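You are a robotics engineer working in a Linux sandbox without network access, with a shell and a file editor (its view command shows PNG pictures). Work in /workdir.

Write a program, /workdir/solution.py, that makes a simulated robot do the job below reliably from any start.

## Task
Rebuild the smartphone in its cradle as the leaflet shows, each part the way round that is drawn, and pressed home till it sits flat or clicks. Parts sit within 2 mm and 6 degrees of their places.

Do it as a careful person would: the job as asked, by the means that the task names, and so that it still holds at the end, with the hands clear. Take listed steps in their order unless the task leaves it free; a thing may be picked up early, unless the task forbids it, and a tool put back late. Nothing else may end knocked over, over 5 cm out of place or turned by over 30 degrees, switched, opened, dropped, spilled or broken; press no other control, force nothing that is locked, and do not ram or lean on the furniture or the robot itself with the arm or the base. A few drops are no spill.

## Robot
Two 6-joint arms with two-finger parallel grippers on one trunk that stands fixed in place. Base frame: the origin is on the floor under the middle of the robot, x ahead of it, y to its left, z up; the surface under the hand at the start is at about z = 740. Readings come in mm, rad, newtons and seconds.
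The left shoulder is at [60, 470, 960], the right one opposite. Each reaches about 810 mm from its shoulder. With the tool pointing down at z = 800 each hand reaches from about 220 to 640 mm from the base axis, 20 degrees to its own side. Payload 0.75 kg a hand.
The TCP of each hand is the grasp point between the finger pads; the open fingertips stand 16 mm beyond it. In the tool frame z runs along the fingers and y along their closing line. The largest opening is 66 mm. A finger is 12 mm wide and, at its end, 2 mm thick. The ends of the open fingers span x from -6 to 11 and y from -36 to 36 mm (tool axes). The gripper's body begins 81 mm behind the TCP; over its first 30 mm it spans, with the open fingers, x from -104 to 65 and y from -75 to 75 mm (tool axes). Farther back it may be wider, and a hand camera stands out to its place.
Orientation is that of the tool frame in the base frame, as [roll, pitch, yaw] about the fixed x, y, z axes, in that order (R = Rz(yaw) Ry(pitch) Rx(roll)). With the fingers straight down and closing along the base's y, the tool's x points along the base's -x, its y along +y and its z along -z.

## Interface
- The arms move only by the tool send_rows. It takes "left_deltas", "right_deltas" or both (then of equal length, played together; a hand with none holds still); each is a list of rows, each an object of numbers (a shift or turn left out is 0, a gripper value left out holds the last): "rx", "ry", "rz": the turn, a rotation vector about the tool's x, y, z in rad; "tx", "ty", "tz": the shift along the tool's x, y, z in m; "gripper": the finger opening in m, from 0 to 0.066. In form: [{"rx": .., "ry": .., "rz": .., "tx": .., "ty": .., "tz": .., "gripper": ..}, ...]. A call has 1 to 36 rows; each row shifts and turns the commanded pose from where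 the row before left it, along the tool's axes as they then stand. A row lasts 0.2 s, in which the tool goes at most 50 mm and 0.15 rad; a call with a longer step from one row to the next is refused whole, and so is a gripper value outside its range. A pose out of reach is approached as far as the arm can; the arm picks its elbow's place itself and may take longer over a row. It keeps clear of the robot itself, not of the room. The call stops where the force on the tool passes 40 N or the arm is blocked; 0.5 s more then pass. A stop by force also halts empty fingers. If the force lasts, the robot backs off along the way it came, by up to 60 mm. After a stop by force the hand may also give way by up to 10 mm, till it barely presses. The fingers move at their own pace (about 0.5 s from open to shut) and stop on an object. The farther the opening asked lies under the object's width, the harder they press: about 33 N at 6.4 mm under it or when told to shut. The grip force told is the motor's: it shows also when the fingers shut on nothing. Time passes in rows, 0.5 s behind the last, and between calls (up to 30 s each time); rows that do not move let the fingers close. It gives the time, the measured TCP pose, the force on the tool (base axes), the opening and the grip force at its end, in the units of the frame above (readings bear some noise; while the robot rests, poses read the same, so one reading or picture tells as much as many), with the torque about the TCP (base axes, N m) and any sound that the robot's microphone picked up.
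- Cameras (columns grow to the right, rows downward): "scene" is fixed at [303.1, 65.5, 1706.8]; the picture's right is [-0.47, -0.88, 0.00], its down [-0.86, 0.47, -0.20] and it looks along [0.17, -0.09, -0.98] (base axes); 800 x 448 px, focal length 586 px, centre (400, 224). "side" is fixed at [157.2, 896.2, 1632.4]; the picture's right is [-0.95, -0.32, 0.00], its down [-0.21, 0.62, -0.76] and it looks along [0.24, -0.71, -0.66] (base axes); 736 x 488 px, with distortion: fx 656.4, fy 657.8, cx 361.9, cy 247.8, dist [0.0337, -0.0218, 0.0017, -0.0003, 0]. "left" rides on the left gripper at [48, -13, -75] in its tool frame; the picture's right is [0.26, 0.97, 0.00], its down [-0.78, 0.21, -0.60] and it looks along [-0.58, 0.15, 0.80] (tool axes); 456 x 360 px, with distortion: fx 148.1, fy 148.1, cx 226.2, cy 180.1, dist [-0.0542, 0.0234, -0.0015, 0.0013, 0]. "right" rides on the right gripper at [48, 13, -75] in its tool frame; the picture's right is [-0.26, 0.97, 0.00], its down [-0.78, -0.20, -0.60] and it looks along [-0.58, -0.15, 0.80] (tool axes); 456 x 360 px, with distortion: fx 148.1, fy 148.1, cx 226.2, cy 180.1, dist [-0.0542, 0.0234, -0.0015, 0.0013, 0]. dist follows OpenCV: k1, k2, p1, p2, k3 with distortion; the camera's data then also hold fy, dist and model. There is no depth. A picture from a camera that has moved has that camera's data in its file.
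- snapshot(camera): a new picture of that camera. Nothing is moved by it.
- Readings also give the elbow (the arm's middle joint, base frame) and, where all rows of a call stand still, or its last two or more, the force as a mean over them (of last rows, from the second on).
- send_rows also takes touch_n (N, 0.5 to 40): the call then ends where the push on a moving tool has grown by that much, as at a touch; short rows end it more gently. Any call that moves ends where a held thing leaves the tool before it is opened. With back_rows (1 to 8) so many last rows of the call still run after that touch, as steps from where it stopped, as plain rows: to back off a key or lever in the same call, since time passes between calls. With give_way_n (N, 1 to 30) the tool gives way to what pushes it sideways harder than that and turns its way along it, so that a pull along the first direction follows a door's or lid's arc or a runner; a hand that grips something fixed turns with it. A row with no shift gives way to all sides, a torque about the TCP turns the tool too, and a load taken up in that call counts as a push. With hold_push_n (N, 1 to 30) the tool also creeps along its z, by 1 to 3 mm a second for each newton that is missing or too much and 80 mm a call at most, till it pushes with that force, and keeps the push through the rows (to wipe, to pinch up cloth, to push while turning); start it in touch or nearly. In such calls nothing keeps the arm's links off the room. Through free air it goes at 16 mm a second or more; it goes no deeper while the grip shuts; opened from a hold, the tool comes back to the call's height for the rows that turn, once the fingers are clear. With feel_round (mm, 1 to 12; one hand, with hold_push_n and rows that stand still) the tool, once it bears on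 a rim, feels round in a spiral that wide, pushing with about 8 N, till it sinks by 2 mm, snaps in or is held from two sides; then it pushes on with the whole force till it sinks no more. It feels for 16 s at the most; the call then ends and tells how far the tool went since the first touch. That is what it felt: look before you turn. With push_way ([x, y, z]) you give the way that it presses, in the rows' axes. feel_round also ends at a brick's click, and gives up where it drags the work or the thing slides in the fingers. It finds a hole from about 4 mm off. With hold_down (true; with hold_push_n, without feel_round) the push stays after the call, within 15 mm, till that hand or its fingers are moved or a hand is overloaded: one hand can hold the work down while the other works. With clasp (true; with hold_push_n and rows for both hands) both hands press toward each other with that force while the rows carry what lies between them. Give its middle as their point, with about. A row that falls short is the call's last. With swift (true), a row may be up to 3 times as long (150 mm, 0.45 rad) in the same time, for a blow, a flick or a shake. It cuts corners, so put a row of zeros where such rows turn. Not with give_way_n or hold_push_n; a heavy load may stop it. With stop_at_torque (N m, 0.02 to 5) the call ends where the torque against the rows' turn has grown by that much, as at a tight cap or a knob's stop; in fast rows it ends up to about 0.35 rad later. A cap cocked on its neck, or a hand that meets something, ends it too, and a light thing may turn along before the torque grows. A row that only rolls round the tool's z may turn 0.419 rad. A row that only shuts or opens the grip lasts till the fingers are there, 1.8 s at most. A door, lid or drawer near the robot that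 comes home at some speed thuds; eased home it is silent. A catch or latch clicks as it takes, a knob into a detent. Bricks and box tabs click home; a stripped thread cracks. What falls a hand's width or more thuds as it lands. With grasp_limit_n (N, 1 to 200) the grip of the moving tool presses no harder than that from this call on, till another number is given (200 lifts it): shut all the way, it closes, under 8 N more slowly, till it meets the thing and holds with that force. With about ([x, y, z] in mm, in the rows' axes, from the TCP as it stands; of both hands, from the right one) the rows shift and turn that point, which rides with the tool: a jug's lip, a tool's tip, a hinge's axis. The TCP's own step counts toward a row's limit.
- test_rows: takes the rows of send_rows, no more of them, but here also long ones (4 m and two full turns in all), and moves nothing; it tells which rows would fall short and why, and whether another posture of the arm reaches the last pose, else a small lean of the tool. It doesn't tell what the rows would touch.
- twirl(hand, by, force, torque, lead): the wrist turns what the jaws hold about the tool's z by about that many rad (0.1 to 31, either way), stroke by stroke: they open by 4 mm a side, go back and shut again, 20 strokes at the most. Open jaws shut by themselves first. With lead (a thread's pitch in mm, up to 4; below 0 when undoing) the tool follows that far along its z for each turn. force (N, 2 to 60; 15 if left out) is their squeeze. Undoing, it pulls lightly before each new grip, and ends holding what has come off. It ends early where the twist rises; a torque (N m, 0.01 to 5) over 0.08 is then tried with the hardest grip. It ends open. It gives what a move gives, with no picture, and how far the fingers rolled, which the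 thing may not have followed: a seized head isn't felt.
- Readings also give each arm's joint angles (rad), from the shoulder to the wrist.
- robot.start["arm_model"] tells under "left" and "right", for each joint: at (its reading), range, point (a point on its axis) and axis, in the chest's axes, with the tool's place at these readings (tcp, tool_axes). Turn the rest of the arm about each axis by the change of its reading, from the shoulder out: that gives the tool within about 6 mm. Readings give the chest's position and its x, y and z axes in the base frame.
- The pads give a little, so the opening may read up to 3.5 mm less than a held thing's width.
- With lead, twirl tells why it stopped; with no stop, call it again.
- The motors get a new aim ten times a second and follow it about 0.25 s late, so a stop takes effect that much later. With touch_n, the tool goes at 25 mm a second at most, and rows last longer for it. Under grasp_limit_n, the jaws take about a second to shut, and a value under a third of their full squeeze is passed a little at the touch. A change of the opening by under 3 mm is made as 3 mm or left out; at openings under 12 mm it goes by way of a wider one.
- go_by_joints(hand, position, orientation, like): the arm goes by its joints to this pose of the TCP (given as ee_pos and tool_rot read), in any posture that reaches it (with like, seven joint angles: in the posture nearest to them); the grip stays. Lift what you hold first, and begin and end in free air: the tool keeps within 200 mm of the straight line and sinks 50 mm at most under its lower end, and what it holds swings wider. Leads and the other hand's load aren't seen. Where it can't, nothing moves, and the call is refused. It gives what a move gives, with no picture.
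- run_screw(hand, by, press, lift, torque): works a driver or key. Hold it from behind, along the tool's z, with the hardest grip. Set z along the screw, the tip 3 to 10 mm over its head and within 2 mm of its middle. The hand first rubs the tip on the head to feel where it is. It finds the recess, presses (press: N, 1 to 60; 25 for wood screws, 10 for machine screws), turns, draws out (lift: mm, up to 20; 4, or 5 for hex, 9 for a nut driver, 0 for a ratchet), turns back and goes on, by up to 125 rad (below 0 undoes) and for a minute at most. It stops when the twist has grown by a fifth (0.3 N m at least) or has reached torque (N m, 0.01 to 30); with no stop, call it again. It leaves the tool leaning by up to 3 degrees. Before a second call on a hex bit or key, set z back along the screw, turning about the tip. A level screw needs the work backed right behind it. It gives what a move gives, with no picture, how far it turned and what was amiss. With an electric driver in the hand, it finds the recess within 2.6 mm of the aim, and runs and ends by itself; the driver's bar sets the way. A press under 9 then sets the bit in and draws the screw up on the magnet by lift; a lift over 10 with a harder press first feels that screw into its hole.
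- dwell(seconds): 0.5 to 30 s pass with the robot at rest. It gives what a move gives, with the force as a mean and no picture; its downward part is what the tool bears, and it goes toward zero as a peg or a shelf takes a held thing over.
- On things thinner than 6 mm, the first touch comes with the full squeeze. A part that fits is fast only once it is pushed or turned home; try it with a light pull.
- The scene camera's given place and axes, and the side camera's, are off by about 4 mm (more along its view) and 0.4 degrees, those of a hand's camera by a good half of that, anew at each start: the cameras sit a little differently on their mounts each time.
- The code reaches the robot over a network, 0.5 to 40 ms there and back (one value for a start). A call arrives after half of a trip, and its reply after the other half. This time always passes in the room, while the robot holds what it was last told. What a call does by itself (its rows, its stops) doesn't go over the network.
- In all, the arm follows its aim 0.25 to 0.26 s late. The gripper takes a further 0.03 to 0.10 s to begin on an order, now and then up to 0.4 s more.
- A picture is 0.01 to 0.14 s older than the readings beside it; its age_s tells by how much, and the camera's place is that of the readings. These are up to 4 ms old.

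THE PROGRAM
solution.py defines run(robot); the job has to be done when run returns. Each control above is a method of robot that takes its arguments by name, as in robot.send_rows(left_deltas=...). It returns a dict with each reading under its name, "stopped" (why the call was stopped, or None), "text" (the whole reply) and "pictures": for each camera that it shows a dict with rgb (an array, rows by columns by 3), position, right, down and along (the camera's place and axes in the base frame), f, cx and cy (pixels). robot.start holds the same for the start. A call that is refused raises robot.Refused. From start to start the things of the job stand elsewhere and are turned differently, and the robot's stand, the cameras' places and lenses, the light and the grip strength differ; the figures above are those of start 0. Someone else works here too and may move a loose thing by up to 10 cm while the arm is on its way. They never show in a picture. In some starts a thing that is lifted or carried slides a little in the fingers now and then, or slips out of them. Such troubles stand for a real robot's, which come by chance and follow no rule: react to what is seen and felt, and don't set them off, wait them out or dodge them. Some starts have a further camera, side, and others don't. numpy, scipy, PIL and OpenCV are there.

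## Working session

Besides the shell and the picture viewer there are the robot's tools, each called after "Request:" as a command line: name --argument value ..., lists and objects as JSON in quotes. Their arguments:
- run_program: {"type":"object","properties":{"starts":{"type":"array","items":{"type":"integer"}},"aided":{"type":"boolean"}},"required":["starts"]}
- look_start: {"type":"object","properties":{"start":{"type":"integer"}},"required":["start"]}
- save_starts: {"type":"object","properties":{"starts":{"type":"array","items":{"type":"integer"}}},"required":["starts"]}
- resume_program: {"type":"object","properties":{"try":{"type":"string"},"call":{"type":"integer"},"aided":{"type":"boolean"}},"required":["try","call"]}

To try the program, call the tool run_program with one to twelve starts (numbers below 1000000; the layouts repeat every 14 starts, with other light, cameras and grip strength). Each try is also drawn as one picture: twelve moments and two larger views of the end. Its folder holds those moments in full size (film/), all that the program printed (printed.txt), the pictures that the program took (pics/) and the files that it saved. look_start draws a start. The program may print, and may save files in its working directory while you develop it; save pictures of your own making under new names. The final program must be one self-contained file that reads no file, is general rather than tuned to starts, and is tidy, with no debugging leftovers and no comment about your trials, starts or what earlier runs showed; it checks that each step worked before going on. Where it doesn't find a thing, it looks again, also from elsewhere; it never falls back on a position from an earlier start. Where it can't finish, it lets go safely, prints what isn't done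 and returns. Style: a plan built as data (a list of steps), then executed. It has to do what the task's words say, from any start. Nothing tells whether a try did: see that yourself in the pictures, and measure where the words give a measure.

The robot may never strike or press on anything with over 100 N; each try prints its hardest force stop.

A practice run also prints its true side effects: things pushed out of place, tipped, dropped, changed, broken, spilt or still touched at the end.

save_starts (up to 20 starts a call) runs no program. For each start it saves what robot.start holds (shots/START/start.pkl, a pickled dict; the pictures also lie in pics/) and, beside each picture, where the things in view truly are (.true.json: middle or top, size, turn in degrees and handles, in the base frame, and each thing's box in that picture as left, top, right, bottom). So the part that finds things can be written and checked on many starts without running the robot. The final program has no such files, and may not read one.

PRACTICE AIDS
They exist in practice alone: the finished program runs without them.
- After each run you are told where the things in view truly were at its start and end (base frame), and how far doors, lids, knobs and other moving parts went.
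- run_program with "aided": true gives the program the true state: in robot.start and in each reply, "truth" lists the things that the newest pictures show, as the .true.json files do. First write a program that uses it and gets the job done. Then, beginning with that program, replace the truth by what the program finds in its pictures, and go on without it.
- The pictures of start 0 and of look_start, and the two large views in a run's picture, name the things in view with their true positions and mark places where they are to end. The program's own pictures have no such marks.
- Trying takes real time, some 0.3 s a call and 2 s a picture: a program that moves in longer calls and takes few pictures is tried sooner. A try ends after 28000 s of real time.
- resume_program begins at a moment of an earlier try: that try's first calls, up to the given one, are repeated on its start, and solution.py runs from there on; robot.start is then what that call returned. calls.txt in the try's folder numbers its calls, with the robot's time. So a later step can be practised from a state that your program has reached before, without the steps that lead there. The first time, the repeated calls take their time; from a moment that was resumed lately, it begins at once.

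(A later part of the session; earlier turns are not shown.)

```bash
cd /workdir && cat src/f_job.py
```

```text
# ------------------------------------------------------------------------------------------------ the job

LEANS = {44: 5, 36: .5, 28: 0, 20: 1, 10: 4}
CEILING, THIN, RELAY_COST, SWING = 785., 2.5, 6., 109.
INSET, RISE, DOWN = 1.5, (2., 1.6), np.array([0, 0, -1.])
PARKING = {hand: flat(370, 340 * side, 900) @ leaning(0, .35) for hand, side in SIDE.items()}
FINGER_POINTS = np.array([(x + k * grown_x, y + k * grown_y, 16.6 - k * 31.6)
                          for k in (0, .05, .1, .16, .23, .3, .4, .6, 1)
                          for x, grown_x in ((-2.5, -7), (3.5, 0), (9.5, 6.3)) for y, grown_y in ((0, 2.8), (2, 11))])

# pose: the tool in the part's axes.  across: how wide the part is between the fingers.  kind: heading and lean.
Grip = namedtuple('Grip', 'pose across kind cost')
# spot: where the part is set down on the way, or None if it goes to its seat.
Leg = namedtuple('Leg', 'cost arm grip spot')


class Unfinished(Exception):
    pass


def seat_of(name):
    return flat(*PARTS[name].seat)


def outline_of(name):
    return at_height(rect(*PARTS[name].size[:2]), 0)


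def grips_for(name, lowest_bite):
    (length, width, height), bite = PARTS[name].size, max(PARTS[name].bite, lowest_bite)
    for quarter, (lean, cost) in product(range(4), LEANS.items()):
        across = length if quarter % 2 else width
        if across <= 60:
            pose = leaning(quarter * np.pi / 2, np.radians(lean), bite)
            yield Grip(pose, across, (quarter, lean), cost + 8 * (height < THIN and across < width))


def leading_corner(name, side):
    return np.array([-1, side, 0]) * PARTS[name].size / 2


def entering(name, side, tilt):
    """The part's pose from its seat as it enters, with the corner toward the arm lowest."""
    part, corner = PARTS[name], leading_corner(name, side)
    if part.hover is None:
        shift, (pitch, roll) = -INSET * np.sign(corner), np.maximum(tilt, np.divide(RISE, part.size[:2]))
    else:
        shift, (pitch, roll) = (0, 0, part.hover), tilt
    R = turn([-side * roll, -pitch, 0])
    return pose_of(R, corner - R @ corner + shift)


def intrusion(T, opening, height_under):
    """How deep the fingers or the hand would reach into things at this pose."""
    fingers = apply(T, np.vstack([(FINGER_POINTS + (0, opening / 2, 0)) * (1, side, 1) for side in (-1, 1)]))
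    hand = apply(T, HAND_OUTLINE[:-2])
    return max((height_under(fingers) - fingers[:, 2]).max(), (np.maximum(height_under(hand), TABLE_Z + 20) + 6 - hand[:, 2]).max(), 0)


def room_for(T, across, height_under, gaps):
    """The widest of these gaps by which the fingers can stand open around a part without meeting its neighbours."""
    least = intrusion(T, across, height_under)
    return next((gap for gap in gaps if intrusion(T, across + gap + 1.5, height_under) < least + .5), gaps[-1])


class Job:
    def __init__(self, robot):
        self.robot, self.belief = robot, Belief()
        self.arms = [Arm(robot, self.belief, hand) for hand in SIDE]
        self.sight = Sight(robot, self.belief)
        self.home, self.setbacks, self.misses, self.out = set(), Counter(), Counter(), set(SIDE)

    # ---------------------------------------------------------------- getting about

    def held_by(self, arm):
        return [name for name in PARTS if self.belief.parent.get(name) == arm.tool]

    def park(self, arm):
        if arm.hand in self.out:
            arm.send(arm.through(arm.way_to(PARKING[arm.hand], CEILING + 25)))
            self.out.remove(arm.hand)

    def go(self, arm, T, **options):
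        """Brings a hand over the work to a pose, once the other one is out of the way."""
        self.park(self.arms[arm is self.arms[0]])
        self.out.add(arm.hand)
        load = [apply(self.belief.local[name], outline_of(name)) for name in self.held_by(arm)]
        far = np.hypot(*(apply(T, TIP) - arm.tip())[:2]) > 25 or np.abs(arm.angles_for(T) - arm.angles).max() > .3
        arm.run_in(T, way=arm.way_to(raised(T, 8), CEILING, load) if far else [], **options)

    def look_from(self, arm, x, y, z):
        views = [flat(x, y, z) @ leaning(heading * SIDE[arm.hand], lean) for lean in (.6, .4) for heading in (0, -.3, -.6, -1.2, .5)]
        self.go(arm, next((T for T in views if arm.reaches(T)), views[2]), opening=66)
        return self.sight.picture(arm)

    def nearer_arm(self, y):
        """The arm for work at this y; near the middle, the one that is out already."""
        return max(self.arms, key=lambda arm: y * SIDE[arm.hand] + 50 * (arm.hand in self.out))

    # ---------------------------------------------------------------- finding things

    def survey(self):
        """Measures the fingers in the hand cameras, and finds the cradle, the mats and the back cover."""
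        left, right = self.arms
        for arm in self.arms:
            picture = Picture(self.robot.start['pictures'][arm.hand])
            picture.image[..., 1:] = 0
            self.belief.learn(*self.sight.match(arm, picture, arm.tool)[1])
        self.find_fixture(left, 'cradle', 540, 20)
        self.find_fixture(left, 'wide mat', 500, 220)
        self.belief.put(BACK, None, flat(500, 230, TABLE_Z), spread(50, 5, .1, 1))
        self.find(BACK)
        self.find_fixture(right, 'module mat', 500, -180)

    def find_fixture(self, arm, name, x, y):
        sigma, level = spread(10, .2, .001, .1), TABLE_Z + MAT_HEIGHT
        self.belief.put(name, None, flat(x, y, level), sigma)
        for part in PARTS:
            if PARTS[part].mat == name:
                self.belief.put(part, name, flat(*PARTS[part].stand, STAND_HEIGHT), spread(.5, .15, .004, .01))
        for dx, dy in ((-25, 0), (-60, 50), (-60, -50), (-100, 0)):
            picture = self.look_from(arm, x + dx, y + dy + 40 * SIDE[arm.hand] * (name == 'cradle'), 870)
            if self.sight.search(arm, picture, name, (x, y, level), 140, np.radians(np.arange(-32, 33, 4)), sigma):
                self.sight.see(arm, picture, 'cradle')
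                self.sight.see(arm, picture, arm.tool)
                return
        raise Unfinished(f'the {name} was not found')

    def find(self, name):
        """Looks for a part around where it was last believed to be, then further and further off."""
        large = name in LARGE
        (x, y), z, step = self.belief.pose(name)[:2, 3], *((870, 130) if large else (805, 80))
        places = {(np.clip(x + i * step, 400, 560), np.clip(y + j * step, -380, 420)) for i, j in product(range(-1, 2), range(-2, 3))}
        for px, py in sorted(places, key=lambda place: np.hypot((4 if large else 1) * (place[0] - x), place[1] - y)):
            arm = self.nearer_arm(py)
            picture = self.look_from(arm, px - 15, py, z)
            self.take_bearings(arm, picture, [name])
            if self.search(arm, picture, name, px, py):
                note('FOUND', name, untwist(self.belief.pose(name)) * (1, 1, 1, 57.3, 57.3, 57.3), level=0)  #D
                return
        raise Unfinished(f'the {name} was not found')

    def search(self, arm, picture, name, x, y):
        part, large = PARTS[name], name in LARGE
        yaws = yaw_of(self.belief.pose(name)) + np.radians(np.arange(-part.period / 2, part.period / 2, 7.5 if max(part.size) > 50 else 15))
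        return self.sight.search(arm, picture, name, (x, y, TABLE_Z + 4 + 8 * (not large)), 195 if large else 120, yaws, spread(4, 2.5, .05, .15))

    def take_bearings(self, arm, picture, doubtful):
        """Measures the nearest of the large things, and the phone if it is near, which tells where the camera is."""
        def distance(name):
            return np.linalg.norm(self.belief.pose(name)[:3, 3] - arm.tip())

        self.sight.see(arm, picture, min((name for name in ('cradle', *MATS) if name in self.belief.local), key=distance), doubtful)
        for host in (FRAME, BOARD):
            if host in self.home and host not in doubtful and distance(host) < 130:
                if host == FRAME or any(PARTS[name].host == host for name in doubtful):
                    self.measure(arm, picture, host, doubtful)

    def measure(self, arm, picture, name, without=()):
        """Tells whether a part shows at or near the pose at which it is believed to be."""
        if self.sight.see(arm, picture, name, without):
            return True
        cov = self.belief.cov.copy()
        self.belief.loosen(name, spread(3, 1.5, .1, .15))
        if self.sight.see(arm, picture, name, without):
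            return True
        self.belief.cov = cov
        return False

    def check(self, arm, name, either_way=False):
        picture = self.sight.picture(arm)
        self.take_bearings(arm, picture, [name])
        if either_way:
            self.sight.tell_way_round(arm, picture, name)
        seen = self.measure(arm, picture, name)
        note('   OFFSET', name, self.offset(name) * (1, 1, 1, 1e3, 1e3, 1e3), level=1 if np.abs(self.offset(name)).max() < 10 else 3)  #D
        return seen

    def back_cover_moved(self, arm, name):
        """Tells whether the back cover, lying near where a hand works on another part, is found in a new place."""
        x, y, _ = before = self.belief.pose(BACK)[:3, 3]
        if name == BACK or self.belief.parent[BACK] is not None or np.linalg.norm(before - arm.tip()) > 200:
            return False
        picture = self.sight.picture(arm)
        self.take_bearings(arm, picture, [name])
        if not self.measure(arm, picture, BACK):
            self.search(arm, picture, BACK, x, y)
        note('BACKMOVED', before, self.belief.pose(BACK)[:3, 3], level=1) if np.linalg.norm(self.belief.pose(BACK)[:3, 3] - before) > 10 else 0  #D
        return np.linalg.norm(self.belief.pose(BACK)[:3, 3] - before) > 10

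    def inspect(self, *names):
        """Measures parts in the phone from above and from two sides, and looks for those that aren't there."""
        x, y, _ = np.mean([self.place_of(name)[:3, 3] for name in names], 0)
        arm, sightings = self.nearer_arm(y), Counter()
        for name in names:
            self.belief.put(name, PARTS[name].host, seat_of(name), spread(1.5, 1, .06, .02 if name in LARGE else .06))
        for dx, dy in ((-8, 0), (-75, -10), (-45, 70)):
            picture = self.look_from(arm, x + dx, y + dy * SIDE[arm.hand], 795)
            self.take_bearings(arm, picture, names)
            sightings.update(name for name in names if self.measure(arm, picture, name))
        for name in names:
            note('  INSPECT', name, sightings[name], self.offset(name) * (1, 1, 1, 1e3, 1e3, 1e3), 'misfit', np.array(self.misfit(name)), level=0)  #D
            if sightings[name] < 2:
                self.find(name)

    def place_of(self, name):
        return self.belief.pose(PARTS[name].host) @ seat_of(name)

    def offset(self, name):
        return untwist(inv(self.place_of(name)) @ self.belief.pose(name))

    def corner_offsets(self, name, pose=np.eye(4)):
        """How far the part's corners are from where they would be at this pose from its seat."""
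        return apply(twist(self.offset(name)), outline_of(name)) - apply(pose, outline_of(name))

    def misfit(self, name):
        """How far the part's corners are aside of their places, and above them, at the most."""
        offsets = self.corner_offsets(name)
        return np.abs(offsets[:, :2]).max(), offsets[:, 2].max()

    # ---------------------------------------------------------------- choosing how to carry

    def surroundings(self, name, pose):
        return self.sight.relief(*pose[:2, 3], 180, .6, self.belief.family(name))

    def overhangs(self, name):
        """Tells whether the fingertips can reach below a part's underside."""
        return self.belief.parent[name] in (PARTS[name].mat or FRAME, FRAME)

    def tilt_for(self, arm, name, grip_pose):
        """The least pitch or roll at which an arm with this grip can bring the part to its seat, or None."""
        way = np.array([1, 0] if abs(grip_pose[0, 1]) > .7 else [0, 1])
        tilts = (way * tilt for tilt in np.radians(np.arange(0, 27, 2)))
        return next((tilt for tilt in tilts if arm.works_at(self.place_of(name) @ entering(name, SIDE[arm.hand], tilt) @ grip_pose)), None)

    def grip_cost(self, arm, name, grip):
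        """A grip costs the more, the more often it or one across the same sides has been tried in vain."""
        return grip.cost + self.setbacks[name, arm.hand, grip.across] + self.setbacks[name, arm.hand, grip.kind]

    def ways_in(self, name, grips):
        """The arms and grips with which a part can be brought to its seat."""
        place, width = self.place_of(name), PARTS[name].size[1]
        height_under = self.surroundings(name, place)
        for arm, grip in product(self.arms, grips):
            tilt = self.tilt_for(arm, name, grip.pose)
            if tilt is not None:
                T = place @ entering(name, SIDE[arm.hand], tilt) @ grip.pose
                squeeze = sum(intrusion(T, grip.across + gap, height_under) for gap in (2, 5))
                cost = .04 * np.degrees(tilt.max()) ** 2 + squeeze + 3 * (not arm.reaches(T, .06)) + 12 * (grip.across != width > 50)
                yield Leg(cost + self.grip_cost(arm, name, grip), arm, grip, None)

    def next_leg(self, name):
        """The best way to take a part to its seat, or else to a free spot from which another grip can take it on."""
        here = self.belief.pose(name)
        height_under = self.surroundings(name, here)

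        def pick_cost(arm, grip):
            T = here @ grip.pose
            return 2 * intrusion(T, min(grip.across + 4, 66), height_under) if arm.works_at(T, .015) else np.inf

        def by_cost(legs):
            return sorted((leg for leg in legs if leg.cost < np.inf), key=lambda leg: leg.cost)

        if here[2, 2] < 0:
            grips = [grip._replace(pose=faces_of(name)[1] @ grip.pose) for grip in grips_for(name, .1) if grip.kind[1] > 30]
            picks = by_cost(Leg(self.grip_cost(arm, name, grip) + pick_cost(arm, grip) / 8 - grip.kind[1], arm, grip, None)
                            for arm, grip in product(self.arms, grips))
            return next((leg for pick in picks for leg in self.swings(name, pick)), None)
        grips = list(grips_for(name, -np.inf if self.overhangs(name) else .1))
        levelled = inv(here) @ flat(*here[:3, 3], yaw_of(here))
        if levelled[2, 2] < np.cos(.03):
            grips += [grip._replace(pose=levelled @ grip.pose, cost=grip.cost + 1) for grip in grips]
        legs = by_cost(leg._replace(cost=leg.cost + pick_cost(leg.arm, leg.grip)) for leg in self.ways_in(name, grips))
        picks = by_cost(Leg(self.grip_cost(arm, name, grip) + pick_cost(arm, grip) + RELAY_COST, arm, grip, None)
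                        for arm, grip in product(self.arms, grips))
        onward = by_cost(self.ways_in(name, list(grips_for(name, .1))))
        for awkwardness, spot in self.free_spots(name) if picks and onward else ():
            if legs and legs[0].cost < picks[0].cost + onward[0].cost + awkwardness + .5:
< truncated lines 279-345 >
...      arm.holding = arm.opening
        arm.rise(25, pace=.5)
        return True

    def let_go(self, arm, name, onto):
        """Opens as far as there is room, and rises clear of the part."""
        self.belief.hand_over(name, onto, spread(.5, .5, .03, .02))
        height_under = self.surroundings(name, self.belief.pose(name))
        room = room_for(raised(arm.pose(), -1.5 if PARTS[name].clicks else .7), arm.opening, height_under, (10, 7, 5, 3.5))
        note('   room', room)  #D
        arm.open(arm.opening + room)
        arm.rise(16, pace=.5)

    def check_hold(self, arm, name):
        """Measures how the part sits between the fingers now; it tips there, the more if it is thin, but hardly turns."""
        closing, tip = np.abs(self.belief.local[name][1, :2]) > .7, .05 if PARTS[name].size[2] < 3 else .018
        self.belief.loosen(name, np.r_[np.where(closing, .4, .8), .8, np.where(closing, tip, min(tip, 1 / arm.opening)), .006])
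        return self.check(arm, name)

    def set_down(self, arm, name, spot=None):
        """Lays a part on the table, at a given spot or else at the first that the hand reaches."""
        def goal():
            T = spot @ inv(self.belief.local[name])
            return raised(T, max(TABLE_Z - apply(T, FINGER_POINTS)[:, 2].min(), 0))

        if spot is None:
            spots = (spot for _, spot in self.free_spots(name) if arm.works_at(spot @ inv(self.belief.local[name])))
            spot = next(spots, self.belief.pose(name))
        self.go(arm, raised(goal(), 16))
        if self.back_cover_moved(arm, name):
            return self.set_down(arm, name)
        self.check_hold(arm, name)
        arm.run_in(raised(goal(), 4), learn=.7)
        arm.run_in(raised(goal(), -1), learn=0)
        self.let_go(arm, name, None)
        x, y, _ = self.belief.local[name][:3, 3]
        self.belief.put(name, None, flat(x, y, TABLE_Z, yaw_of(self.belief.local[name])), spread(2, .3, .003, .06))

    def draw_in(self, arm, name, tilt):
        """Sets a part's lowest corner down inside its brackets and draws it up against them, first across, then along.

        Tells whether the picture shows it between them."""
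        side, place = SIDE[arm.hand], self.place_of(name)
        corner, pose = leading_corner(name, side), entering(name, side, tilt)
        along, across = np.sign(corner[:2, None]) * place[:3, :2].T

        def stray():
            return apply(self.belief.pose(name), corner) - apply(place, corner)

        def push(way, force):
            arm.lead(pose_of(None, way * (max(-way @ stray(), 0) + .5)) @ arm.pose(), force)
            note('   push', stray() * (1, -side, 1), (self.offset(name)[3:] * 1e3).round(), level=2)  #D

        def straighten(force):
            roll, _, yaw = self.offset(name)[3:]
            R = place[:3, :3] @ turn([side * np.clip(-side * roll - max(tilt[1], .008), 0, .03), 0, -yaw]) @ place[:3, :3].T
            pivot = apply(self.belief.pose(name), corner)
            arm.lead(pose_of(R, pivot - R @ pivot) @ arm.pose(), force)

        def between_brackets():
            self.jolted(FRAME)
            self.belief.loosen(name, spread(.8, .4, .015, .007))
            seen = self.check(arm, name)
            short = -np.sign(corner[:2]) * self.corner_offsets(name, pose @ flat(*INSET * np.sign(corner[:2])))[:, :2]
            note('  DRAWN', name, seen, 'corner', (apply(twist(self.offset(name)), corner) - corner) * (1, -side, 1), (self.offset(name)[3:] * 1e3).round(), 'worst', np.array([short.min(), short.max()]), level=0)  #D
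            return seen and short.min() > -.95 and short.max() < 1.15

        T = place @ pose @ inv(self.belief.local[name])
        arm.settle(raised(T, 5), 1., 1.5, tries=3)
        arm.settle(raised(T, .3), .9, 1.2, tries=8)
        push(DOWN, 4.5 * DOWN)
        push(across, 4.5 * DOWN + 1.5 * across)
        straighten(4.5 * DOWN + .7 * across)
        push(along, 4.5 * DOWN + .5 * across + (2.5 if PARTS[name].size[1] > 50 and tilt[1] < .02 else 1.5) * along)
        arm.lead(arm.pose(), 2 * DOWN)
        if between_brackets():
            return True
        if np.abs(stray()[:2]).max() > .8:
            return False
        straighten(2 * DOWN)
        return between_brackets()

    def hover_over(self, arm, name, tilt):
        """Holds a part just over its seat, high enough for the fingertips to keep clear of its neighbours."""
        pose = entering(name, SIDE[arm.hand], tilt)
        T = self.place_of(name) @ pose @ inv(self.belief.local[name])
        height_under = self.surroundings(name, T)
        lift = max(intrusion(raised(T, -2.7), arm.opening + gap, height_under) for gap in (4, 8, 13)) * (name != FRAME)
        arm.settle(raised(T, lift + 5), 1., 1.5, tries=3)
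        short = 0
        for i in range(16):
            miss = arm.run_in(raised(T, lift), learn=.4)
            short = short + 1 if miss[2] < -1 else 0
            if short > 2:
                lift, short = lift - miss[2], 0
            offsets = self.corner_offsets(name, raised(pose, lift))
            if np.all(np.abs(offsets) < (1 + .06 * i) * np.array([.6, .6, .9])):
                break
        note('  HOVER', name, i, 'lift %.1f' % lift, self.offset(name)[:3], (self.offset(name)[3:] * 1e3).round(), level=0)  #D
        return True

    def insert(self, arm, name):
        """Puts the part in the hand into its place, or lays it on the table if it is held too badly for that."""
        part = PARTS[name]
        for above in (18, 8, 8, 8):
            tilt = self.tilt_for(arm, name, inv(self.belief.local[name]))
            if tilt is None:
                break
            self.go(arm, raised(self.place_of(name) @ entering(name, SIDE[arm.hand], tilt) @ inv(self.belief.local[name]), above))
            if not self.check_hold(arm, name):
                break
            if above < 10 and arm.reaches(self.place_of(name) @ entering(name, SIDE[arm.hand], tilt) @ inv(self.belief.local[name]), -.02):
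                if (self.draw_in if part.hover is None else self.hover_over)(arm, name, tilt):
                    self.let_go(arm, name, part.host)
                    self.jolted(part.host)
                    return True
                arm.rise(8, pace=.5)
        note('SHIFTED', name, level=0)  #D
        self.set_down(arm, name)
        return False

    def jolted(self, name):
        """Allows for the play that a part and those under it have in their places."""
        while name in PARTS:
            self.belief.loosen(name, spread(.2, 0, 0, .002) if name == FRAME else spread(.6, .3, .01, .015))
            name = PARTS[name].host

    def carry(self, name, leg):
        """Takes a part one leg further; tells whether it has been put into the phone."""
        note('LEG', name, leg.arm.hand, 'cost %.1f' % leg.cost, 'heading %.0f' % np.degrees(yaw_of(leg.grip.pose)), 'lean %.0f' % np.degrees(np.arcsin(leg.grip.pose[2, 0])), *(('tilt', np.degrees(self.tilt_for(leg.arm, name, leg.grip.pose))) if leg.spot is None else ('to', untwist(leg.spot)[[0, 1, 5]])), level=1)  #D
        try:
            if not self.pick(leg.arm, name, leg.grip):
                return False
            checkpoint(self, 'held ' + name)  #D
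            if leg.spot is not None:
                self.set_down(leg.arm, name, leg.spot)
                return False
            self.setbacks[name, leg.arm.hand, leg.grip.across] += .5
            return self.insert(leg.arm, name)
        except Dropped:
            checkpoint(self, 'dropped ' + name)  #D
            self.belief.hand_over(name, None, spread(20, 20, .3, .5))
            leg.arm.rise(20)
            self.find(name)
            return False

    # ---------------------------------------------------------------- pressing

    def pointing(self, spot):
        """The arm that gets to a spot best, and its pose with the fingertips on it."""
        def touch(arm, lean):
            away = spot - SHOULDER[arm.hand]
            return flat(*spot, np.arctan2(away[1], away[0]) + .35 * SIDE[arm.hand]) @ flat(x=1) @ leaning(0, lean)

        arm, lean = min(product(self.arms, np.radians([30, 36, 42])),
                        key=lambda c: max(c[0].angles_for(touch(*c))[1], 1.02) + .1 * c[1] - .03 * (c[0].hand in self.out))
        return arm, touch(arm, lean)

    def nudge(self, name):
        """Pushes a part that lies a little off toward its place, from the side on which it stands out the most.

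        Tells whether there was room for the fingers there."""
        outline, here = outline_of(name), self.belief.pose(name)
        proud = (self.corner_offsets(name) * np.sign(outline))[:, :2]
        corner, axis = np.unravel_index(proud.argmax(), proud.shape)
        weights = (outline[:, axis] == outline[corner, axis]) * np.maximum(proud[:, axis], 0) ** 2
        handle = weights @ (outline - 4 * np.sign(outline) * (np.arange(3) != axis)) / weights.sum()
        outward = np.r_[here[:2, axis], 0] * np.sign(outline[corner, axis])
        arm, T = self.pointing(apply(here, handle + (0, 0, min(PARTS[name].size[2] / 2, 2))))
        height_under = self.sight.relief(*here[:2, 3], 180, .5, ())
        free = [back for back in np.arange(0, 9, .5)
                if max(intrusion(flat(*(back + more) * outward) @ T, 0, height_under) for more in (0, 1, 2)) < .4]
        if not free:
            return False
        clear = free[0]
        start = flat(*(clear + 2) * outward) @ T
        self.go(arm, raised(start, 16), opening=0)
        arm.settle(raised(start, 8), 1., 1.5, tries=4)
        arm.settle(start, 1., .6, rise=8, tries=8)
        note('  NUDGE', name, arm.hand, 'handle', handle[:2], 'out', outward, 'clear', clear, 'proud %.1f' % proud.max(), 'at', arm.tip() - apply(start, TIP), level=0)  #D
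        arm.lead(flat(*(clear - proud.max() - .7) * outward) @ T, np.zeros(3))
        note('     went', arm.tip() - apply(start, TIP), level=0)  #D
        arm.rise(16, pace=.5)
        self.jolted(PARTS[name].host)
        return True

    def press(self, name, hardest):
        """Presses a part with the fingertips, spread if it is a wide one, harder and harder till it clicks."""
        part, clicks = PARTS[name], self.clicks()
        arm, T = self.pointing(apply(self.belief.pose(name), (0, 0, part.size[2])))
        self.go(arm, raised(T, 10), opening=.4 * part.size[1] * (part.size[1] > 50))
        arm.run_in(raised(T, 3), rise=6, learn=.7)
        arm.settle(raised(T, .8), .9, 1., rise=6, tries=8)
        touching, down = arm.aim, arm.bracing(.8 * DOWN + .23 * T[:3, 2])
        for force in range(7, hardest + 1, 5):
            ran = arm.send([touching + force * down], rest=2)
            note(f'   push {force}', apply(T, TIP) - arm.tip(), 'F', arm.force, 'aim1 %.3f' % arm.aim[1], self.clicks() > clicks)  #D
            if self.clicks() > clicks or not ran or np.hypot(*(apply(T, TIP) - arm.tip())[:2]) > min(part.size[:2]) / 4 + .08 * force:
                break
        if ran:
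            arm.send([touching], rest=0)
        arm.rise(16, pace=.5)
        note('  PRESSED', name, force, self.clicks() > clicks, level=0)  #D
        self.jolted(part.host)

    # ---------------------------------------------------------------- steps

    def clicks(self):
        """How many parts have been heard to click home, less those heard to pop out again."""
        return sum(arm.heard['snap'] + arm.heard['click'] - arm.heard['pop'] for arm in self.arms)

    def in_doubt(self, name):
        """A part that has clicked home stays there, unless one has been heard to pop out for good."""
        return not PARTS[name].clicks or self.clicks() < sum(PARTS[other].clicks for other in self.home)

    def fit(self, name):
        """Carries, nudges and presses a part till it has clicked, or till the pictures show it lying flat in its place."""
        part, clicks, presses, nudges = PARTS[name], self.clicks(), 0, 0
        for _ in range(24):
            (aside, above), (x, y, *_, yaw) = self.misfit(name), self.offset(name)
            above -= .6 * (name == FRAME)
            down = above < 1 and aside < 1.9 - 1.6 * max(above - .5, 0)
            if (self.clicks() > clicks and np.hypot(x, y) < 4 or down and presses > 2) if part.clicks else down:
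                self.belief.put(name, part.host, seat_of(name) @ flat(x, y, 0, yaw), spread(.15, .1, .002, .2 / max(part.size)))
                self.home.add(name)
                checkpoint(self, 'done ' + name)  #D
                return
            if aside < (2.2 if part.clicks else .8) and above < 4 and abs(yaw) < .07 and presses < (3 if part.clicks else 1):
                self.press(name, 7 if not part.clicks else 32 if 'cover' in name else 17 + 5 * (presses > 1))
                presses += 1
            else:
                leg = self.next_leg(name)
                if above < 4 and aside < (8 if leg is None else 3.2 * (nudges < 2 and not part.clicks)) and self.nudge(name):
                    nudges += 1
                elif leg is None:
                    break
                elif self.carry(name, leg):
                    presses = nudges = 0
                else:
                    continue
            self.inspect(name)
            checkpoint(self, 'placed ' + name)  #D
        self.home.discard(name)
        raise Unfinished(f'the {name} could not be fitted')

    def confirm(self, *names):
        """Makes sure that parts have stayed in their places."""
        names = list(filter(self.in_doubt, names))
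        if names:
            self.inspect(*names)
        for name in filter(self.in_doubt, names):
            self.fit(name)

    def withdraw(self):
        """Puts down what a hand still holds, and takes both hands away."""
        for arm in self.arms:
            for name in self.held_by(arm):
                self.set_down(arm, name)
            self.park(arm)


PLAN = [
    (Job.survey,),
    (Job.fit, FRAME),
    (Job.fit, 'earpiece'),
    (Job.fit, 'wide camera'),
    (Job.fit, 'main camera'),
    (Job.confirm, 'earpiece'),
    (Job.fit, 'vibration unit'),
    (Job.fit, 'loudspeaker'),
    (Job.fit, 'charging socket'),
    (Job.confirm, 'vibration unit', 'loudspeaker'),
    (Job.fit, BOARD),
    (Job.fit, 'card reader'),
    (Job.confirm, BOARD),
    (Job.fit, 'chip shield'),
    (Job.confirm, BOARD),
    (Job.fit, 'battery'),
    (Job.confirm, 'vibration unit', 'loudspeaker', 'charging socket'),
    (Job.fit, 'speaker cover'),
    (Job.confirm, BOARD, 'card reader', 'chip shield'),
    (Job.fit, 'board cover'),
    (Job.confirm, 'battery', 'speaker cover'),
    (Job.confirm, 'earpiece', 'wide camera', 'main camera'),
    (Job.fit, BACK),
]


def run(robot):
    job = Job(robot)
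    try:
        for action, *names in PLAN:
            action(job, *names)
    except (Unfinished, robot.Refused) as trouble:
        print(f'Stopped: {trouble}. Not fitted:', ', '.join(name for name in PARTS if name not in job.home))
    job.withdraw()
```

```bash
cd /workdir && sed -n 275,350p src/f_job.py
```

```text
                        for arm, grip in product(self.arms, grips))
        onward = by_cost(self.ways_in(name, list(grips_for(name, .1))))
        for awkwardness, spot in self.free_spots(name) if picks and onward else ():
            if legs and legs[0].cost < picks[0].cost + onward[0].cost + awkwardness + .5:
                break
            first, second = (next((leg for leg in options[:12] if leg.arm.works_at(spot @ leg.grip.pose, .08)), None)
                             for options in (picks, onward))
            if first:
                rest = second.cost if second else 50 + 30 * awkwardness
                legs = by_cost(legs + [first._replace(cost=first.cost + awkwardness + rest, spot=spot)])
        return legs[0] if legs else None

    def swings(self, name, pick):
        """Ways to turn over a part that was picked up face down: swung past its edge over a free spot, it topples there."""
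        T = leaning(np.pi - .8 * SIDE[pick.arm.hand], np.radians(pick.grip.kind[1] - SWING))
        outline = np.vstack([HAND_OUTLINE, apply(inv(pick.grip.pose), outline_of(name))])
        T = raised(T, 4 - apply(T, outline)[:, 2].min())
        return (pick._replace(spot=spot @ T @ inv(pick.grip.pose)) for _, spot in self.free_spots(name) if pick.arm.works_at(spot @ T, .08))

    def free_spots(self, name):
        """Poses on the table between the arms with room for the part and the fingers, the least awkward first."""
        length, width, _ = PARTS[name].size
        height_under = self.sight.relief(430, 0, 280, 2, self.belief.family(name))
        grid = np.array([(x, y, 0) for x, y in product(np.linspace(-.5, .5, 31), repeat=2)])
        room = grid * (length + (14 if length > 60 else 36), width + 30, 0)
        places = product(range(360, 441, 20), range(-160, 161, 20), np.radians(np.arange(-120, 121, 15)))
        for awkwardness, x, y, yaw in sorted((np.hypot(x - 400, y) / 200 + abs(yaw) / 2, x, y, yaw) for x, y, yaw in places):
            if height_under(apply(flat(x, y, 0, yaw), room)).max() < TABLE_Z + 1:
                yield awkwardness, flat(x, y, TABLE_Z, yaw)

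    # ---------------------------------------------------------------- carrying

    def pick(self, arm, name, grip):
        """Takes a part; tells whether it is in the hand."""
        belief, height = self.belief, PARTS[name].size[2]
        planned = belief.pose(name)
        height_under, clear = self.surroundings(name, planned), height - min(PARTS[name].bite, 0)
        opening = min(grip.across + room_for(planned @ grip.pose, grip.across, height_under, (18, 12, 8, 6, 4)), 66)
        self.go(arm, raised(planned @ grip.pose, clear + 22), opening=min(grip.across + 30, 66))
        if self.back_cover_moved(arm, name):
            return False
        for above in (clear + 5, None):
            if not self.check(arm, name, either_way=above is not None):
                self.setbacks[name, arm.hand, grip.across] += 1
                self.find(name)
                return False
            if np.abs(untwist(inv(planned) @ belief.pose(name)) / (8, 8, 8, .2, .2, .2)).max() > 1:
                return False
            if above:
                arm.settle(raised(belief.pose(name) @ grip.pose, above), 1.5, 1.5, tries=3)
        arm.open(opening, rest=0)
        T = raised(belief.pose(name) @ grip.pose, -.6 * min(self.misses[name, arm.hand], 2))
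        arm.settle(raised(T, clear + 3), 1., 1.5, tries=4)
        if arm.settle(T, .9, .5, rise=clear + 3, tries=12):
            note('   at', apply(T, TIP) - arm.tip(), 'opening', opening)  #D
            if height < THIN and not self.overhangs(name):
                arm.lead(raised(arm.pose(), -.5), 1.5 * DOWN)
            arm.open(grip.across - (4.5 if height < 3 else 6), rest=5)
        note('   shut', apply(T, TIP) - arm.tip(), 'width', arm.opening, 'of', grip.across, level=1 if -1.6 < arm.opening - grip.across < .5 else 0)  #D
        if not -2.2 < arm.opening - grip.across < 1:
            self.setbacks[name, arm.hand, grip.across] += 1.5
            self.setbacks[name, arm.hand, grip.kind] += 1.5
            self.misses[name, arm.hand] += arm.opening < grip.across
            arm.open(opening)
            arm.rise(25, pace=.5)
            belief.loosen(name, spread(3, .4, .02, .15))
            return False
        belief.hand_over(name, arm.tool, spread(.7, .4, .01, .005))
        belief.local[name][1, 3] = 0
        self.home.discard(name)
        arm.holding = arm.opening
        arm.rise(25, pace=.5)
        return True

    def let_go(self, arm, name, onto):
        """Opens as far as there is room, and rises clear of the part."""
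```

```bash
cd /workdir && cat src/b_models.py src/e_sight.py
```

```text
# ------------------------------------------------------------------------------------------------ things

TABLE_Z, MAT_HEIGHT, STAND_HEIGHT = 740., 6., 7.
PLAY = .37
SIGNS = list(product((-1, 1), repeat=2))

# size: length, width, height.  host, seat: what takes the part, and where.  mat, stand: where it is laid out.
# bite: height of the fingertips over its underside.  period: the turn in degrees after which it looks the same.
# hover: the height over its seat at which it is let go, or None if it has to be drawn in between its brackets.
Part = namedtuple('Part', 'size host seat mat stand bite period hover clicks')
FRAME, BOARD, BACK = 'screen frame', 'main board', 'back cover'
PARTS = {
    FRAME: Part((136, 60, 4.4), 'cradle', (0, 0, 11.85), 'wide mat', (52, -45), .6, 360, .3, False),
    'earpiece': Part((10, 18, 4.5), FRAME, (55.8, -17.5, 4.4), 'module mat', (85, -62), 1.5, 180, None, False),
    'wide camera': Part((12, 12, 6), FRAME, (54.8, 3, 4.4), 'module mat', (85, 0), 3, 90, 3., True),
    'main camera': Part((14, 14, 7), FRAME, (53.8, 19.5, 4.4), 'module mat', (85, 62), 3.8, 90, 3., True),
    'vibration unit': Part((16, 11, 5), FRAME, (-51.6, -21.2, 4.4), 'module mat', (30, -62), 1.7, 180, None, False),
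    'loudspeaker': Part((18, 22, 5), FRAME, (-51.6, 15.6, 4.4), 'module mat', (30, 62), 2., 180, None, False),
    'charging socket': Part((18, 14, 5), FRAME, (-51.6, -5.55, 4.4), 'module mat', (30, 0), 2.3, 360, 3., True),
    BOARD: Part((24, 53, 2), FRAME, (31.6, 0, 4.4), 'wide mat', (-85, -45), .4, 360, None, False),
    'card reader': Part((14, 17, 2.9), BOARD, (0, -14.2, 2), 'module mat', (-25, -35), .3, 180, 3., True),
    'chip shield': Part((18, 24, 2.9), BOARD, (0, 11.5, 2), 'module mat', (-25, 35), .3, 180, 3., True),
    'battery': Part((56, 53, 4.5), FRAME, (-11.5, 0, 4.4), 'wide mat', (-85, 45), 1.8, 360, None, False),
    'speaker cover': Part((18, 55, 1.5), FRAME, (-51.6, 0, 9.7), 'module mat', (-82, -45), -1.3, 180, 2.4, True),
    'board cover': Part((24, 55, 1.5), FRAME, (31.6, 0, 9.7), 'module mat', (-82, 45), -1.3, 180, 3.4, True),
    BACK: Part((136, 60, 9), FRAME, (0, 0, 4.4), None, None, 4., 360, 2.6, True),
}
MATS = {'module mat': (230, 190), 'wide mat': (260, 190)}
LARGE = {'cradle', *MATS, FRAME, BACK}

UNKNOWN, SHADOWY = '?', 'nest'
PAINTS = dict(
    table=(106, 134, 147), mat=(185, 182, 165), stand=(120, 117, 103), finger=(34, 33, 31), plate=(62, 64, 66),
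    nest=(180, 178, 160), screw=(190, 190, 185), ochre=(170, 134, 35),
    yellow=(205, 165, 52), black=(30, 30, 30), metal=(142, 144, 140), pocket=(114, 116, 114), brass=(188, 153, 65),
    charcoal=(56, 56, 54), ring=(176, 176, 170), lens=(35, 35, 35), iris=(54, 66, 118), red=(172, 68, 53),
    slot=(58, 48, 45), cone=(90, 92, 90), blue=(60, 93, 150), tin=(188, 188, 180), chip=(48, 50, 54),
    white=(220, 216, 198), silver=(203, 202, 194), orange=(155, 83, 40), copper=(178, 113, 62), dot=(80, 58, 40),
    gold=(215, 188, 82), green=(55, 107, 70), clip=(120, 135, 115), grey=(128, 130, 128), band=(205, 168, 45),
    print=(115, 115, 112), teal=(55, 138, 126), island=(62, 64, 62))


def faces_of(name):
    """A thing's pose as it is and, if it is small enough to tumble, turned onto its face."""
    return [np.eye(4)] + ([] if name in LARGE else [pose_of(np.diag([1, -1, -1]), (0, 0, PARTS[name].size[2]))])


def rect(length, width, x=0., y=0., radius=0.):
    arc = np.linspace(0, np.pi / 2, 4 if radius > 1.6 else 2) if radius else [0.]
    return np.array([(x + a * (length / 2 - radius) + radius * np.cos(t + i * np.pi / 2),
                      y + b * (width / 2 - radius) + radius * np.sin(t + i * np.pi / 2))
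                     for i, (a, b) in enumerate([(1, 1), (-1, 1), (-1, -1), (1, -1)]) for t in arc])


def disc(diameter, x=0., y=0.):
    t = np.arange(14) * np.pi / 7
    return np.c_[x + .508 * diameter * np.cos(t), y + .508 * diameter * np.sin(t)]


def arrow(tail, tip, half_width):
    return np.array([(tip, 0), (tail, half_width), (tail, -half_width)], float)


def at_height(outline, z):
    return np.c_[outline, np.full(len(outline), float(z))]


def decals(z, *marks):
    return [(at_height(outline, z + .01 * (i + 1)), paint) for i, (outline, paint) in enumerate(marks)]


def prism(outline, bottom, top, paint, top_outline=None):
    """The faces of an upright body; its sides are painted by the way they face, as they catch the light differently."""
    low, high = at_height(outline, bottom), at_height(outline if top_outline is None else top_outline, top)
    faces = [(high, paint)]
    for i in range(-1, len(low) - 1):
        out = np.cross(low[i + 1] - low[i], high[i] - low[i])
        way = int(np.round(np.arctan2(out[1], out[0]) / (np.pi / 2) + .01)) % 4
        faces.append((np.array([low[i], low[i + 1], high[i + 1], high[i]]), f'{paint}|{way}'))
    return faces


def hull(points, paint):
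    shell = ConvexHull(points)
    rings = [(points[corners], plane[:3]) for corners, plane in zip(shell.simplices, shell.equations)]
    return [(r if np.cross(r[1] - r[0], r[2] - r[0]) @ out > 0 else r[::-1], paint) for r, out in rings]


def brackets(name, paint, height):
    """The four corner pieces that hold a part on its host."""
    (length, width, _), (x, y, z) = PARTS[name].size, PARTS[name].seat
    a, b = length / 2 + PLAY, width / 2 + PLAY
    return [face for i, j in SIGNS
            for outline in (rect(4, 1, x + i * (a - 1), y + j * (b + .5)), rect(1, 4, x + i * (a + .5), y + j * (b - 1)))
            for face in prism(outline, z, z + height, paint)]


class Shape:
    """Flat convex faces, each a ring of corners with a paint."""

    def __init__(self, faces):
        self.paints = [paint for _, paint in faces]
        self.corners = np.vstack([ring for ring, _ in faces])
        self.first = np.cumsum([0] + [len(ring) for ring, _ in faces])
        self.next = np.arange(len(self.corners)) + 1
        self.next[self.first[1:] - 1] = self.first[:-1]
        normals = np.add.reduceat(np.cross(self.corners, self.corners[self.next]), self.first[:-1])
        self.normals = normals / np.maximum(np.linalg.norm(normals, axis=1), 1e-9)[:, None]


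def part_shape(name, paint, *marks, radius=0., proud=.35, more=()):
    length, width, height = PARTS[name].size
    outline = rect(length, width, radius=radius)
    return Shape(prism(outline, 0, height, paint) + decals(0, (outline[::-1], paint)) + decals(height + proud, *marks) + list(more))


def frame_shape():
    held = [name for name, part in PARTS.items() if part.host == FRAME and 'cover' not in name]
    pockets = [(rect(*np.subtract(PARTS[name].size[:2], 2), *PARTS[name].seat[:2]), 'pocket') for name in held]
    outline = rect(136, 59.6, radius=6)
    return Shape(prism(outline, 0, 2.6, 'chip')[1:] + prism(outline, 2.6, 4.4, 'metal')
                 + decals(4.4, *pockets) + decals(4.6, (arrow(-10, 10.2, 13), 'yellow'))
                 + [face for name in held for face in brackets(name, 'black', 1.5)]
                 + [face for i in (-1, 1) for face in prism(rect(1.07, 23.6, i * 65.4), 4.4, 6.6, 'black')])


def cradle_shape():
    faces = prism(rect(175.3, 99.35, radius=4.8), -5.5, 0, 'plate')
    faces += decals(0, (arrow(-14.1, 16, 18), 'ochre'), (arrow(72, 86.4, 10.3), 'ochre'))
    for i in (-1, 1):
        faces += prism(rect(29.5, 70.5, i * 58.6), 0, 11.85, 'nest')
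    for i, j in SIGNS:
        faces += decals(1.35, (disc(7.1, i * 80.6, j * 42.75), 'screw'), (disc(3.1, i * 80.6, j * 42.75), 'plate'))
        for guide in (rect(3.4, 18, i * 70.1, j * 21.4), rect(21.1, 3.4, i * 61.25, j * 32.1)):
            faces += prism(guide, 11.85, 15.2, 'nest')
    return Shape(faces)


def mat_shape(mat):
    stands = [rect(.6 * part.size[0], .6 * part.size[1], *part.stand) for part in PARTS.values() if part.mat == mat]
    return Shape(prism(rect(*MATS[mat], radius=7.5), -MAT_HEIGHT, 0, 'mat')
                 + [face for outline in stands for face in prism(outline, 0, STAND_HEIGHT, 'stand')])


def finger_shape(opening):
    """The fingers in the tool's axes; only their ends are drawn, what lies behind them just hides the view."""
    end = np.array([(8.4, .1, 16.6), (-1.5, .1, 16.6), (8.4, 1.5, 16.6), (-1.5, 1.5, 16.6),
                    (15.7, 2.8, -15), (-11.55, 2.8, -15), (15.9, 12.95, -15), (-7.55, 12.95, -15)])
    root = np.array([(15.5, 2.5, -14), (-13, 2.5, -14), (15.5, 13, -14), (-10, 13, -14), (24, 4.5, -44), (24, 24, -44),
                     (27, 5.5, -54), (27, 25, -54), (-28, 6, -55), (-28, 25, -55), (24, 6, -72), (24, 26, -72),
                     (-28, 7, -72), (-28, 26, -72)])
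    return Shape([face for side in (-1, 1) for points, paint in ((end, 'finger'), (root, UNKNOWN))
                  for face in hull((points + (0, opening / 2, 0)) * (1, side, 1), paint)])


SHAPES = {name: part_shape(name, *paints, **options) for name, paints, options in [
    ('main camera', ['brass', (disc(11.2), 'ring'), (disc(9.3), 'lens'), (disc(4.2), 'iris')], dict(proud=.45)),
    ('wide camera', ['charcoal', (disc(9.8), 'ring'), (disc(7.8), 'lens'), (disc(3.7), 'iris')], {}),
    ('earpiece', ['red', (rect(3.7, 12.7, radius=1.2), 'slot')], {}),
    ('loudspeaker', ['charcoal', (rect(12.3, 16.4, radius=2.5), 'ring'), (rect(8, 12, radius=2), 'cone')], {}),
    ('charging socket', ['blue', (rect(8.2, 9.2, -4.5), 'tin'), (rect(3.8, 3.8, 4.65, 3), 'chip'),
                         (rect(1.2, 2.4, 5.6, -3.5), 'tin'), (rect(1.2, 2.4, 3.1, -3.5), 'tin')], {}),
    ('vibration unit', ['silver', (rect(10.7, 5.7), 'orange')], {}),
    ('chip shield', ['copper', *[(disc(1.5, x, y), 'dot') for x in (-4, 4) for y in (-7, 0, 7)]], {}),
    ('card reader', ['white', (rect(8, 10, radius=1), 'gold'), (rect(8, .4), 'dot')], {}),
    ('board cover', ['grey', (rect(1.65, 18, 6, -14), 'gold'), (rect(1.65, 18, -6, 14), 'gold')], dict(radius=1)),
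    ('speaker cover', ['charcoal', (rect(1.65, 18, 4.5, -14), 'gold'), (rect(1.65, 18, -4.5, 14), 'gold')], dict(radius=1)),
    (BOARD, ['green', (rect(8.8, 8.8, 1, 14.9), 'chip'), (rect(5.8, 4.8, 3, 4.9), 'chip'),
                    (rect(2.2, 1.2, -3.9, 7.9), 'white'), (rect(1.2, 2.2, -3.9, 4.9), 'white'),
                    *[(rect(1.8, 3, x, y), 'gold') for x in (-3.5, 0, 3.5) for y in (-16.1, -11.6)]],
     dict(proud=0, more=brackets('chip shield', 'clip', 1.2) + brackets('card reader', 'black', 1.2))),
    ('battery', ['charcoal', (rect(9.45, 51.4, 22.2), 'band'), (rect(7, 27, 8.2, 8), UNKNOWN), (rect(2.6, 42.5, -.7, -.3), 'print'),
                 *[(rect(1.5, 21.7 + end, -7.3 - 2.9 * i, (21.7 - end) / 2), 'print') for i, end in enumerate((16, 22, 21, 15, 15, 19))]],
     dict(proud=.1)),
    (BACK, ['teal', (rect(16.8, 32.3, 53.9, 11.5, radius=4), 'island'), (disc(12.2, 54, 19.6), 'ring'),
                    (disc(9.6, 54, 19.6), 'lens'), (disc(10.4, 54, 3), 'ring'), (disc(8.3, 54, 3), 'lens'),
                    (rect(7, 30, -42.5), UNKNOWN)], dict(radius=6, proud=.5)),
]}
SHAPES.update({FRAME: frame_shape(), 'cradle': cradle_shape(), **{mat: mat_shape(mat) for mat in MATS}})
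TABLE = Shape(decals(TABLE_Z, (rect(450, 1100, 530), 'table')))
# ------------------------------------------------------------------------------------------------ sight

WORK_DEPTH = 690.


def tones(colours):
    """Colours in terms in which a change of the light is a mere shift."""
    bright = np.maximum(colours[..., :1], 0)
    return np.concatenate([.5 * np.log((bright + 30) / 200), 2 * colours[..., 1:] / (bright + 50)], -1)


class Sight:
    """Measures and finds things in the pictures of the hand cameras."""

    def __init__(self, robot, belief):
        self.robot, self.belief = robot, belief

    def bodies(self, names, seen_from=None):
        return [(SHAPES[name], self.belief.pose(name, seen_from)) for name in names]

    def others(self, but):
        return [name for name in self.belief.local if name in SHAPES and name not in but]

    def fingers(self, arm):
        return finger_shape(arm.opening), self.belief.pose(arm.tool, arm.camera)

    def picture(self, arm):
        taken = self.robot.snapshot(camera=arm.hand)['pictures'][arm.hand]
        log_picture(self, arm, taken)  #D
        return Picture(taken, arm.blur)

    def match(self, arm, picture, name, without=()):
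        """Fits a thing, with what lies on it, to a picture."""
        T, J = self.belief.locate(name, arm.camera)
        prior = J @ self.belief.cov @ J.T + np.diag(np.square(spread(.06, .1, .001, .001)))
        names = [] if name == arm.tool else self.belief.family(name, without)
        still = self.bodies(self.others(names), arm.camera) + [(TABLE, self.belief.pose(None, arm.camera))]
        moving, still = (self.bodies(names, arm.camera), still + [self.fingers(arm)]) if names else ([self.fingers(arm)], still)
        size = np.abs(moving[0][0].corners[:, :2]).max()
        doubt = np.sqrt(np.diag(prior) @ np.square([1, 1, .3, .3 * size, .3 * size, size])) * picture.focal[0] / np.linalg.norm(T[:3, 3])
        steps = [step for step, limit in ((6, 6), (3, 2.5), (1.7, 1)) if doubt > limit and size > 6 * step] + [1, 1]
        shift, information, template = align(picture, moving, still, T, prior, steps)
        return template, (J, prior, shift, information)

    def accept(self, arm, name, template, finding):
        likeness, support = template.likeness(), template.support()
        log_match(arm, name, template, finding, likeness, support)  #D
        if likeness < .62 or support < (np.clip(1.25 - likeness, .3, .45) if name in PARTS else .3):
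            return False
        self.belief.learn(*finding)
        if likeness > .8:
            arm.blur = float(np.sqrt(np.clip(arm.blur ** 2 + template.softer, .3, 2.5)))
        return True

    def see(self, arm, picture, name, without=()):
        """Tells whether a thing shows where it is believed to be, and takes in its exact pose if so."""
        return self.accept(arm, name, *self.match(arm, picture, name, without))

    def tell_way_round(self, arm, picture, name):
        """Takes a part to lie the other way round, or on its other face, if the picture is more like that."""
        def rating(other):
            self.belief.local[name] = other
            return self.match(arm, picture, name)[0].rating()

        pose = self.belief.local[name]
        others = [pose @ turned for turned in faces_of(name)[1:] + [flat(yaw=np.pi)] * (PARTS[name].period == 360)]
        ratings = [rating(other) - .07 for other in others] + [rating(pose)]
        note('   ends', name, np.array(ratings), level=2 if np.argmax(ratings) == len(others) else 0)  #D
        if np.argmax(ratings) < len(others):
            self.belief.put(name, self.belief.parent[name], others[np.argmax(ratings)], spread(3, 1.5, .05, .1))

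    def relief(self, x, y, half, pitch, but):
        """A function that gives the height of the known things under points, for a square around (x, y)."""
        bodies = [(TABLE, np.eye(4))] + self.bodies(self.others(but))
        heights = from_above(bodies, x, y, half, pitch)[2]

        def height_under(points):
            cells = np.clip(np.round((np.asarray(points)[..., :2] - (x, y)) / pitch).astype(int) + len(heights) // 2, 0, len(heights) - 1)
            return heights[cells[..., 1], cells[..., 0]]
        return height_under

    def candidates(self, arm, picture, name, centre, radius, yaws, count):
        """Level poses around centre at which the picture is more like the thing's top view than like the known things."""
        family = self.belief.family(name)
        bodies, camera = self.bodies(family, name), self.belief.pose(arm.camera)
        corners = np.vstack([apply(T, shape.corners) for shape, T in bodies])
        extent, plane = np.hypot(*corners[:, :2].T).max(), centre[2] + .6 * corners[:, 2].max()
        pitch = max(extent / 45, .8 * (camera[2, 3] - plane) / picture.focal[0])
        half = extent + 6 * pitch
        paints, known, _ = from_above([(TABLE, np.eye(4))] + self.bodies(self.others(family)), *centre[:2], radius + half, pitch)
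        steps = (np.arange(len(known)) - len(known) // 2) * pitch
        x, y = np.meshgrid(steps + centre[0], steps + centre[1])
        points = apply(inv(camera), np.c_[x.ravel(), y.ravel(), np.full(x.size, plane)])
        colours, inside = picture.sample(points, 1)
        hidden = grow(raster([self.fingers(arm)], -2, -2, .02, 200, 200)[0] > 0, 2)
        cells = np.clip(np.round((points[:, :2] / np.maximum(points[:, 2:], 1) + 2) / .02), 0, 199).astype(int)
        inside = (inside & ~hidden[cells[:, 1], cells[:, 0]]).reshape(x.shape) & (paints != UNKNOWN)[known] & (x < WORK_DEPTH)
        image, behind = tones(colours).reshape(*x.shape, 3), tones(np.array([colour_of(paint) for paint in paints]))[known]
        for limit in (.18, .12, .08):
            plain = inside & np.isin(paints, ('table', 'mat'))[known] & (np.linalg.norm((image - behind)[..., 1:], axis=2) < limit)
            image -= np.median((image - behind)[plain], axis=0) if plain.any() else 0

        def misfit(tone):
            return np.float32(np.minimum(np.square(image - tone).sum(2) / .08, 1) * inside)

        def mean_under(layer, mask, weights=1):
            return cv2.matchTemplate(np.float32(layer), np.float32(mask * weights / mask.sum()), cv2.TM_CCORR)

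        strange, scores = misfit(behind), []
        gains = {paint: strange - misfit(tones(colour_of(paint))) for shape, _ in bodies for paint in set(shape.paints) & set(PAINTS)}
        for yaw in yaws:
            paints, pattern, _ = from_above([(shape, flat(yaw=yaw) @ T) for shape, T in bodies], 0, 0, half, pitch)
            body = (paints != UNKNOWN)[pattern]
            core, ring = ~grow(~body, 1), grow(body, 5) & ~grow(body, 3)
            drawn = smooth(np.float32(tones(np.array([colour_of(paint) for paint in paints]))[pattern]), .7)
            drawn -= drawn[core].mean(0)
            colours = sum(mean_under(gains[paint], body, pattern == number) for number, paint in enumerate(paints) if paint in gains)
            common = sum(mean_under(image[..., i], core, drawn[..., i]) for i in range(3))
            variance = mean_under(np.square(image).sum(2), core) - sum(mean_under(image[..., i], core) ** 2 for i in range(3))
            markings = 2 * common / (variance + np.square(drawn[core]).sum(1).mean() + .001) * mean_under(inside, core) ** 3
            scores.append(colours + markings - .7 * mean_under(np.where(inside, strange, .3), ring))
        scores, found = np.array(scores), []
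        for _ in range(count):
            which, row, column = np.unravel_index(scores.argmax(), scores.shape)
            found.append(flat(*(centre[:2] + (np.array([column, row]) - scores.shape[1] // 2) * pitch), centre[2], yaws[which]))
            note('     rough %.3f' % scores.max(), found[-1][:2, 3], np.degrees(yaws[which]).round(), level=3)  #D
            for layer, yaw in zip(scores, yaws):
                if np.cos(yaw - yaws[which]) > .7 or len(found) > 2:
                    cv2.circle(layer, (column, row), 8, -9, -1)
        return found

    def search(self, arm, picture, name, centre, radius, yaws, sigma):
        """Looks for a thing around a point; takes in the best match, or else leaves the belief as it is."""
        belief, loose = self.belief, name in PARTS
        before = dict(belief.local), dict(belief.parent), belief.cov.copy()
        poses = self.candidates(arm, picture, name, np.array(centre, float), radius, yaws, 8)
        if loose:
            poses = self.resting(arm, name, poses, centre, radius)
        results = []
        for pose in (pose @ face for pose in poses for face in faces_of(name)):
            belief.put(name, None, pose, sigma)
            template, finding = self.match(arm, picture, name)
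            rating = template.rating()
            note('   candidate', name, pose[:3, 3], np.degrees(yaw_of(pose)).round(), pose[2, 2], '%.2f %.2f %.2f' % (template.likeness(), template.support(), rating), level=2)  #D
            if pose[2, 2] > 0 or rating > 1.5:
                results.append((rating, pose, template, finding))
            if rating > 1.9:
                break
        if results:
            _, pose, template, finding = max(results, key=lambda result: result[0])
            belief.put(name, None, pose, sigma)
            if template.support() > .45 and self.accept(arm, name, template, finding):
                belief.loosen(name, sigma / 2)
                self.see(arm, picture, name)
                return True
        belief.local, belief.parent, belief.cov = before
        return False

    def resting(self, arm, name, poses, centre, radius):
        """Moves poses along the line of sight onto what lies under them, and leaves out those that other parts take up."""
        (length, width, height), eye = PARTS[name].size, self.belief.pose(arm.camera)[:3, 3]
        height_under = self.relief(*centre[:2], radius + 100, 2, self.belief.family(name))
        kept = []
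        for pose in poses:
            z = np.median(height_under(apply(pose, at_height(np.vstack([rect(length * s, width * s) for s in (.1, .3, .5)]), 0))))
            x, y, _ = eye + (pose[:3, 3] - eye) * (eye[2] - z - .6 * height) / (eye[2] - pose[2, 3] - .6 * height)
            taken = [other for other in self.others([name, FRAME, BOARD]) if other in PARTS
                     and np.hypot(*(self.belief.pose(other)[:2, 3] - (x, y))) < 7]
            if z > TABLE_Z - 5 and not taken:
                kept.append(flat(x, y, z, yaw_of(pose)))
        return kept
```

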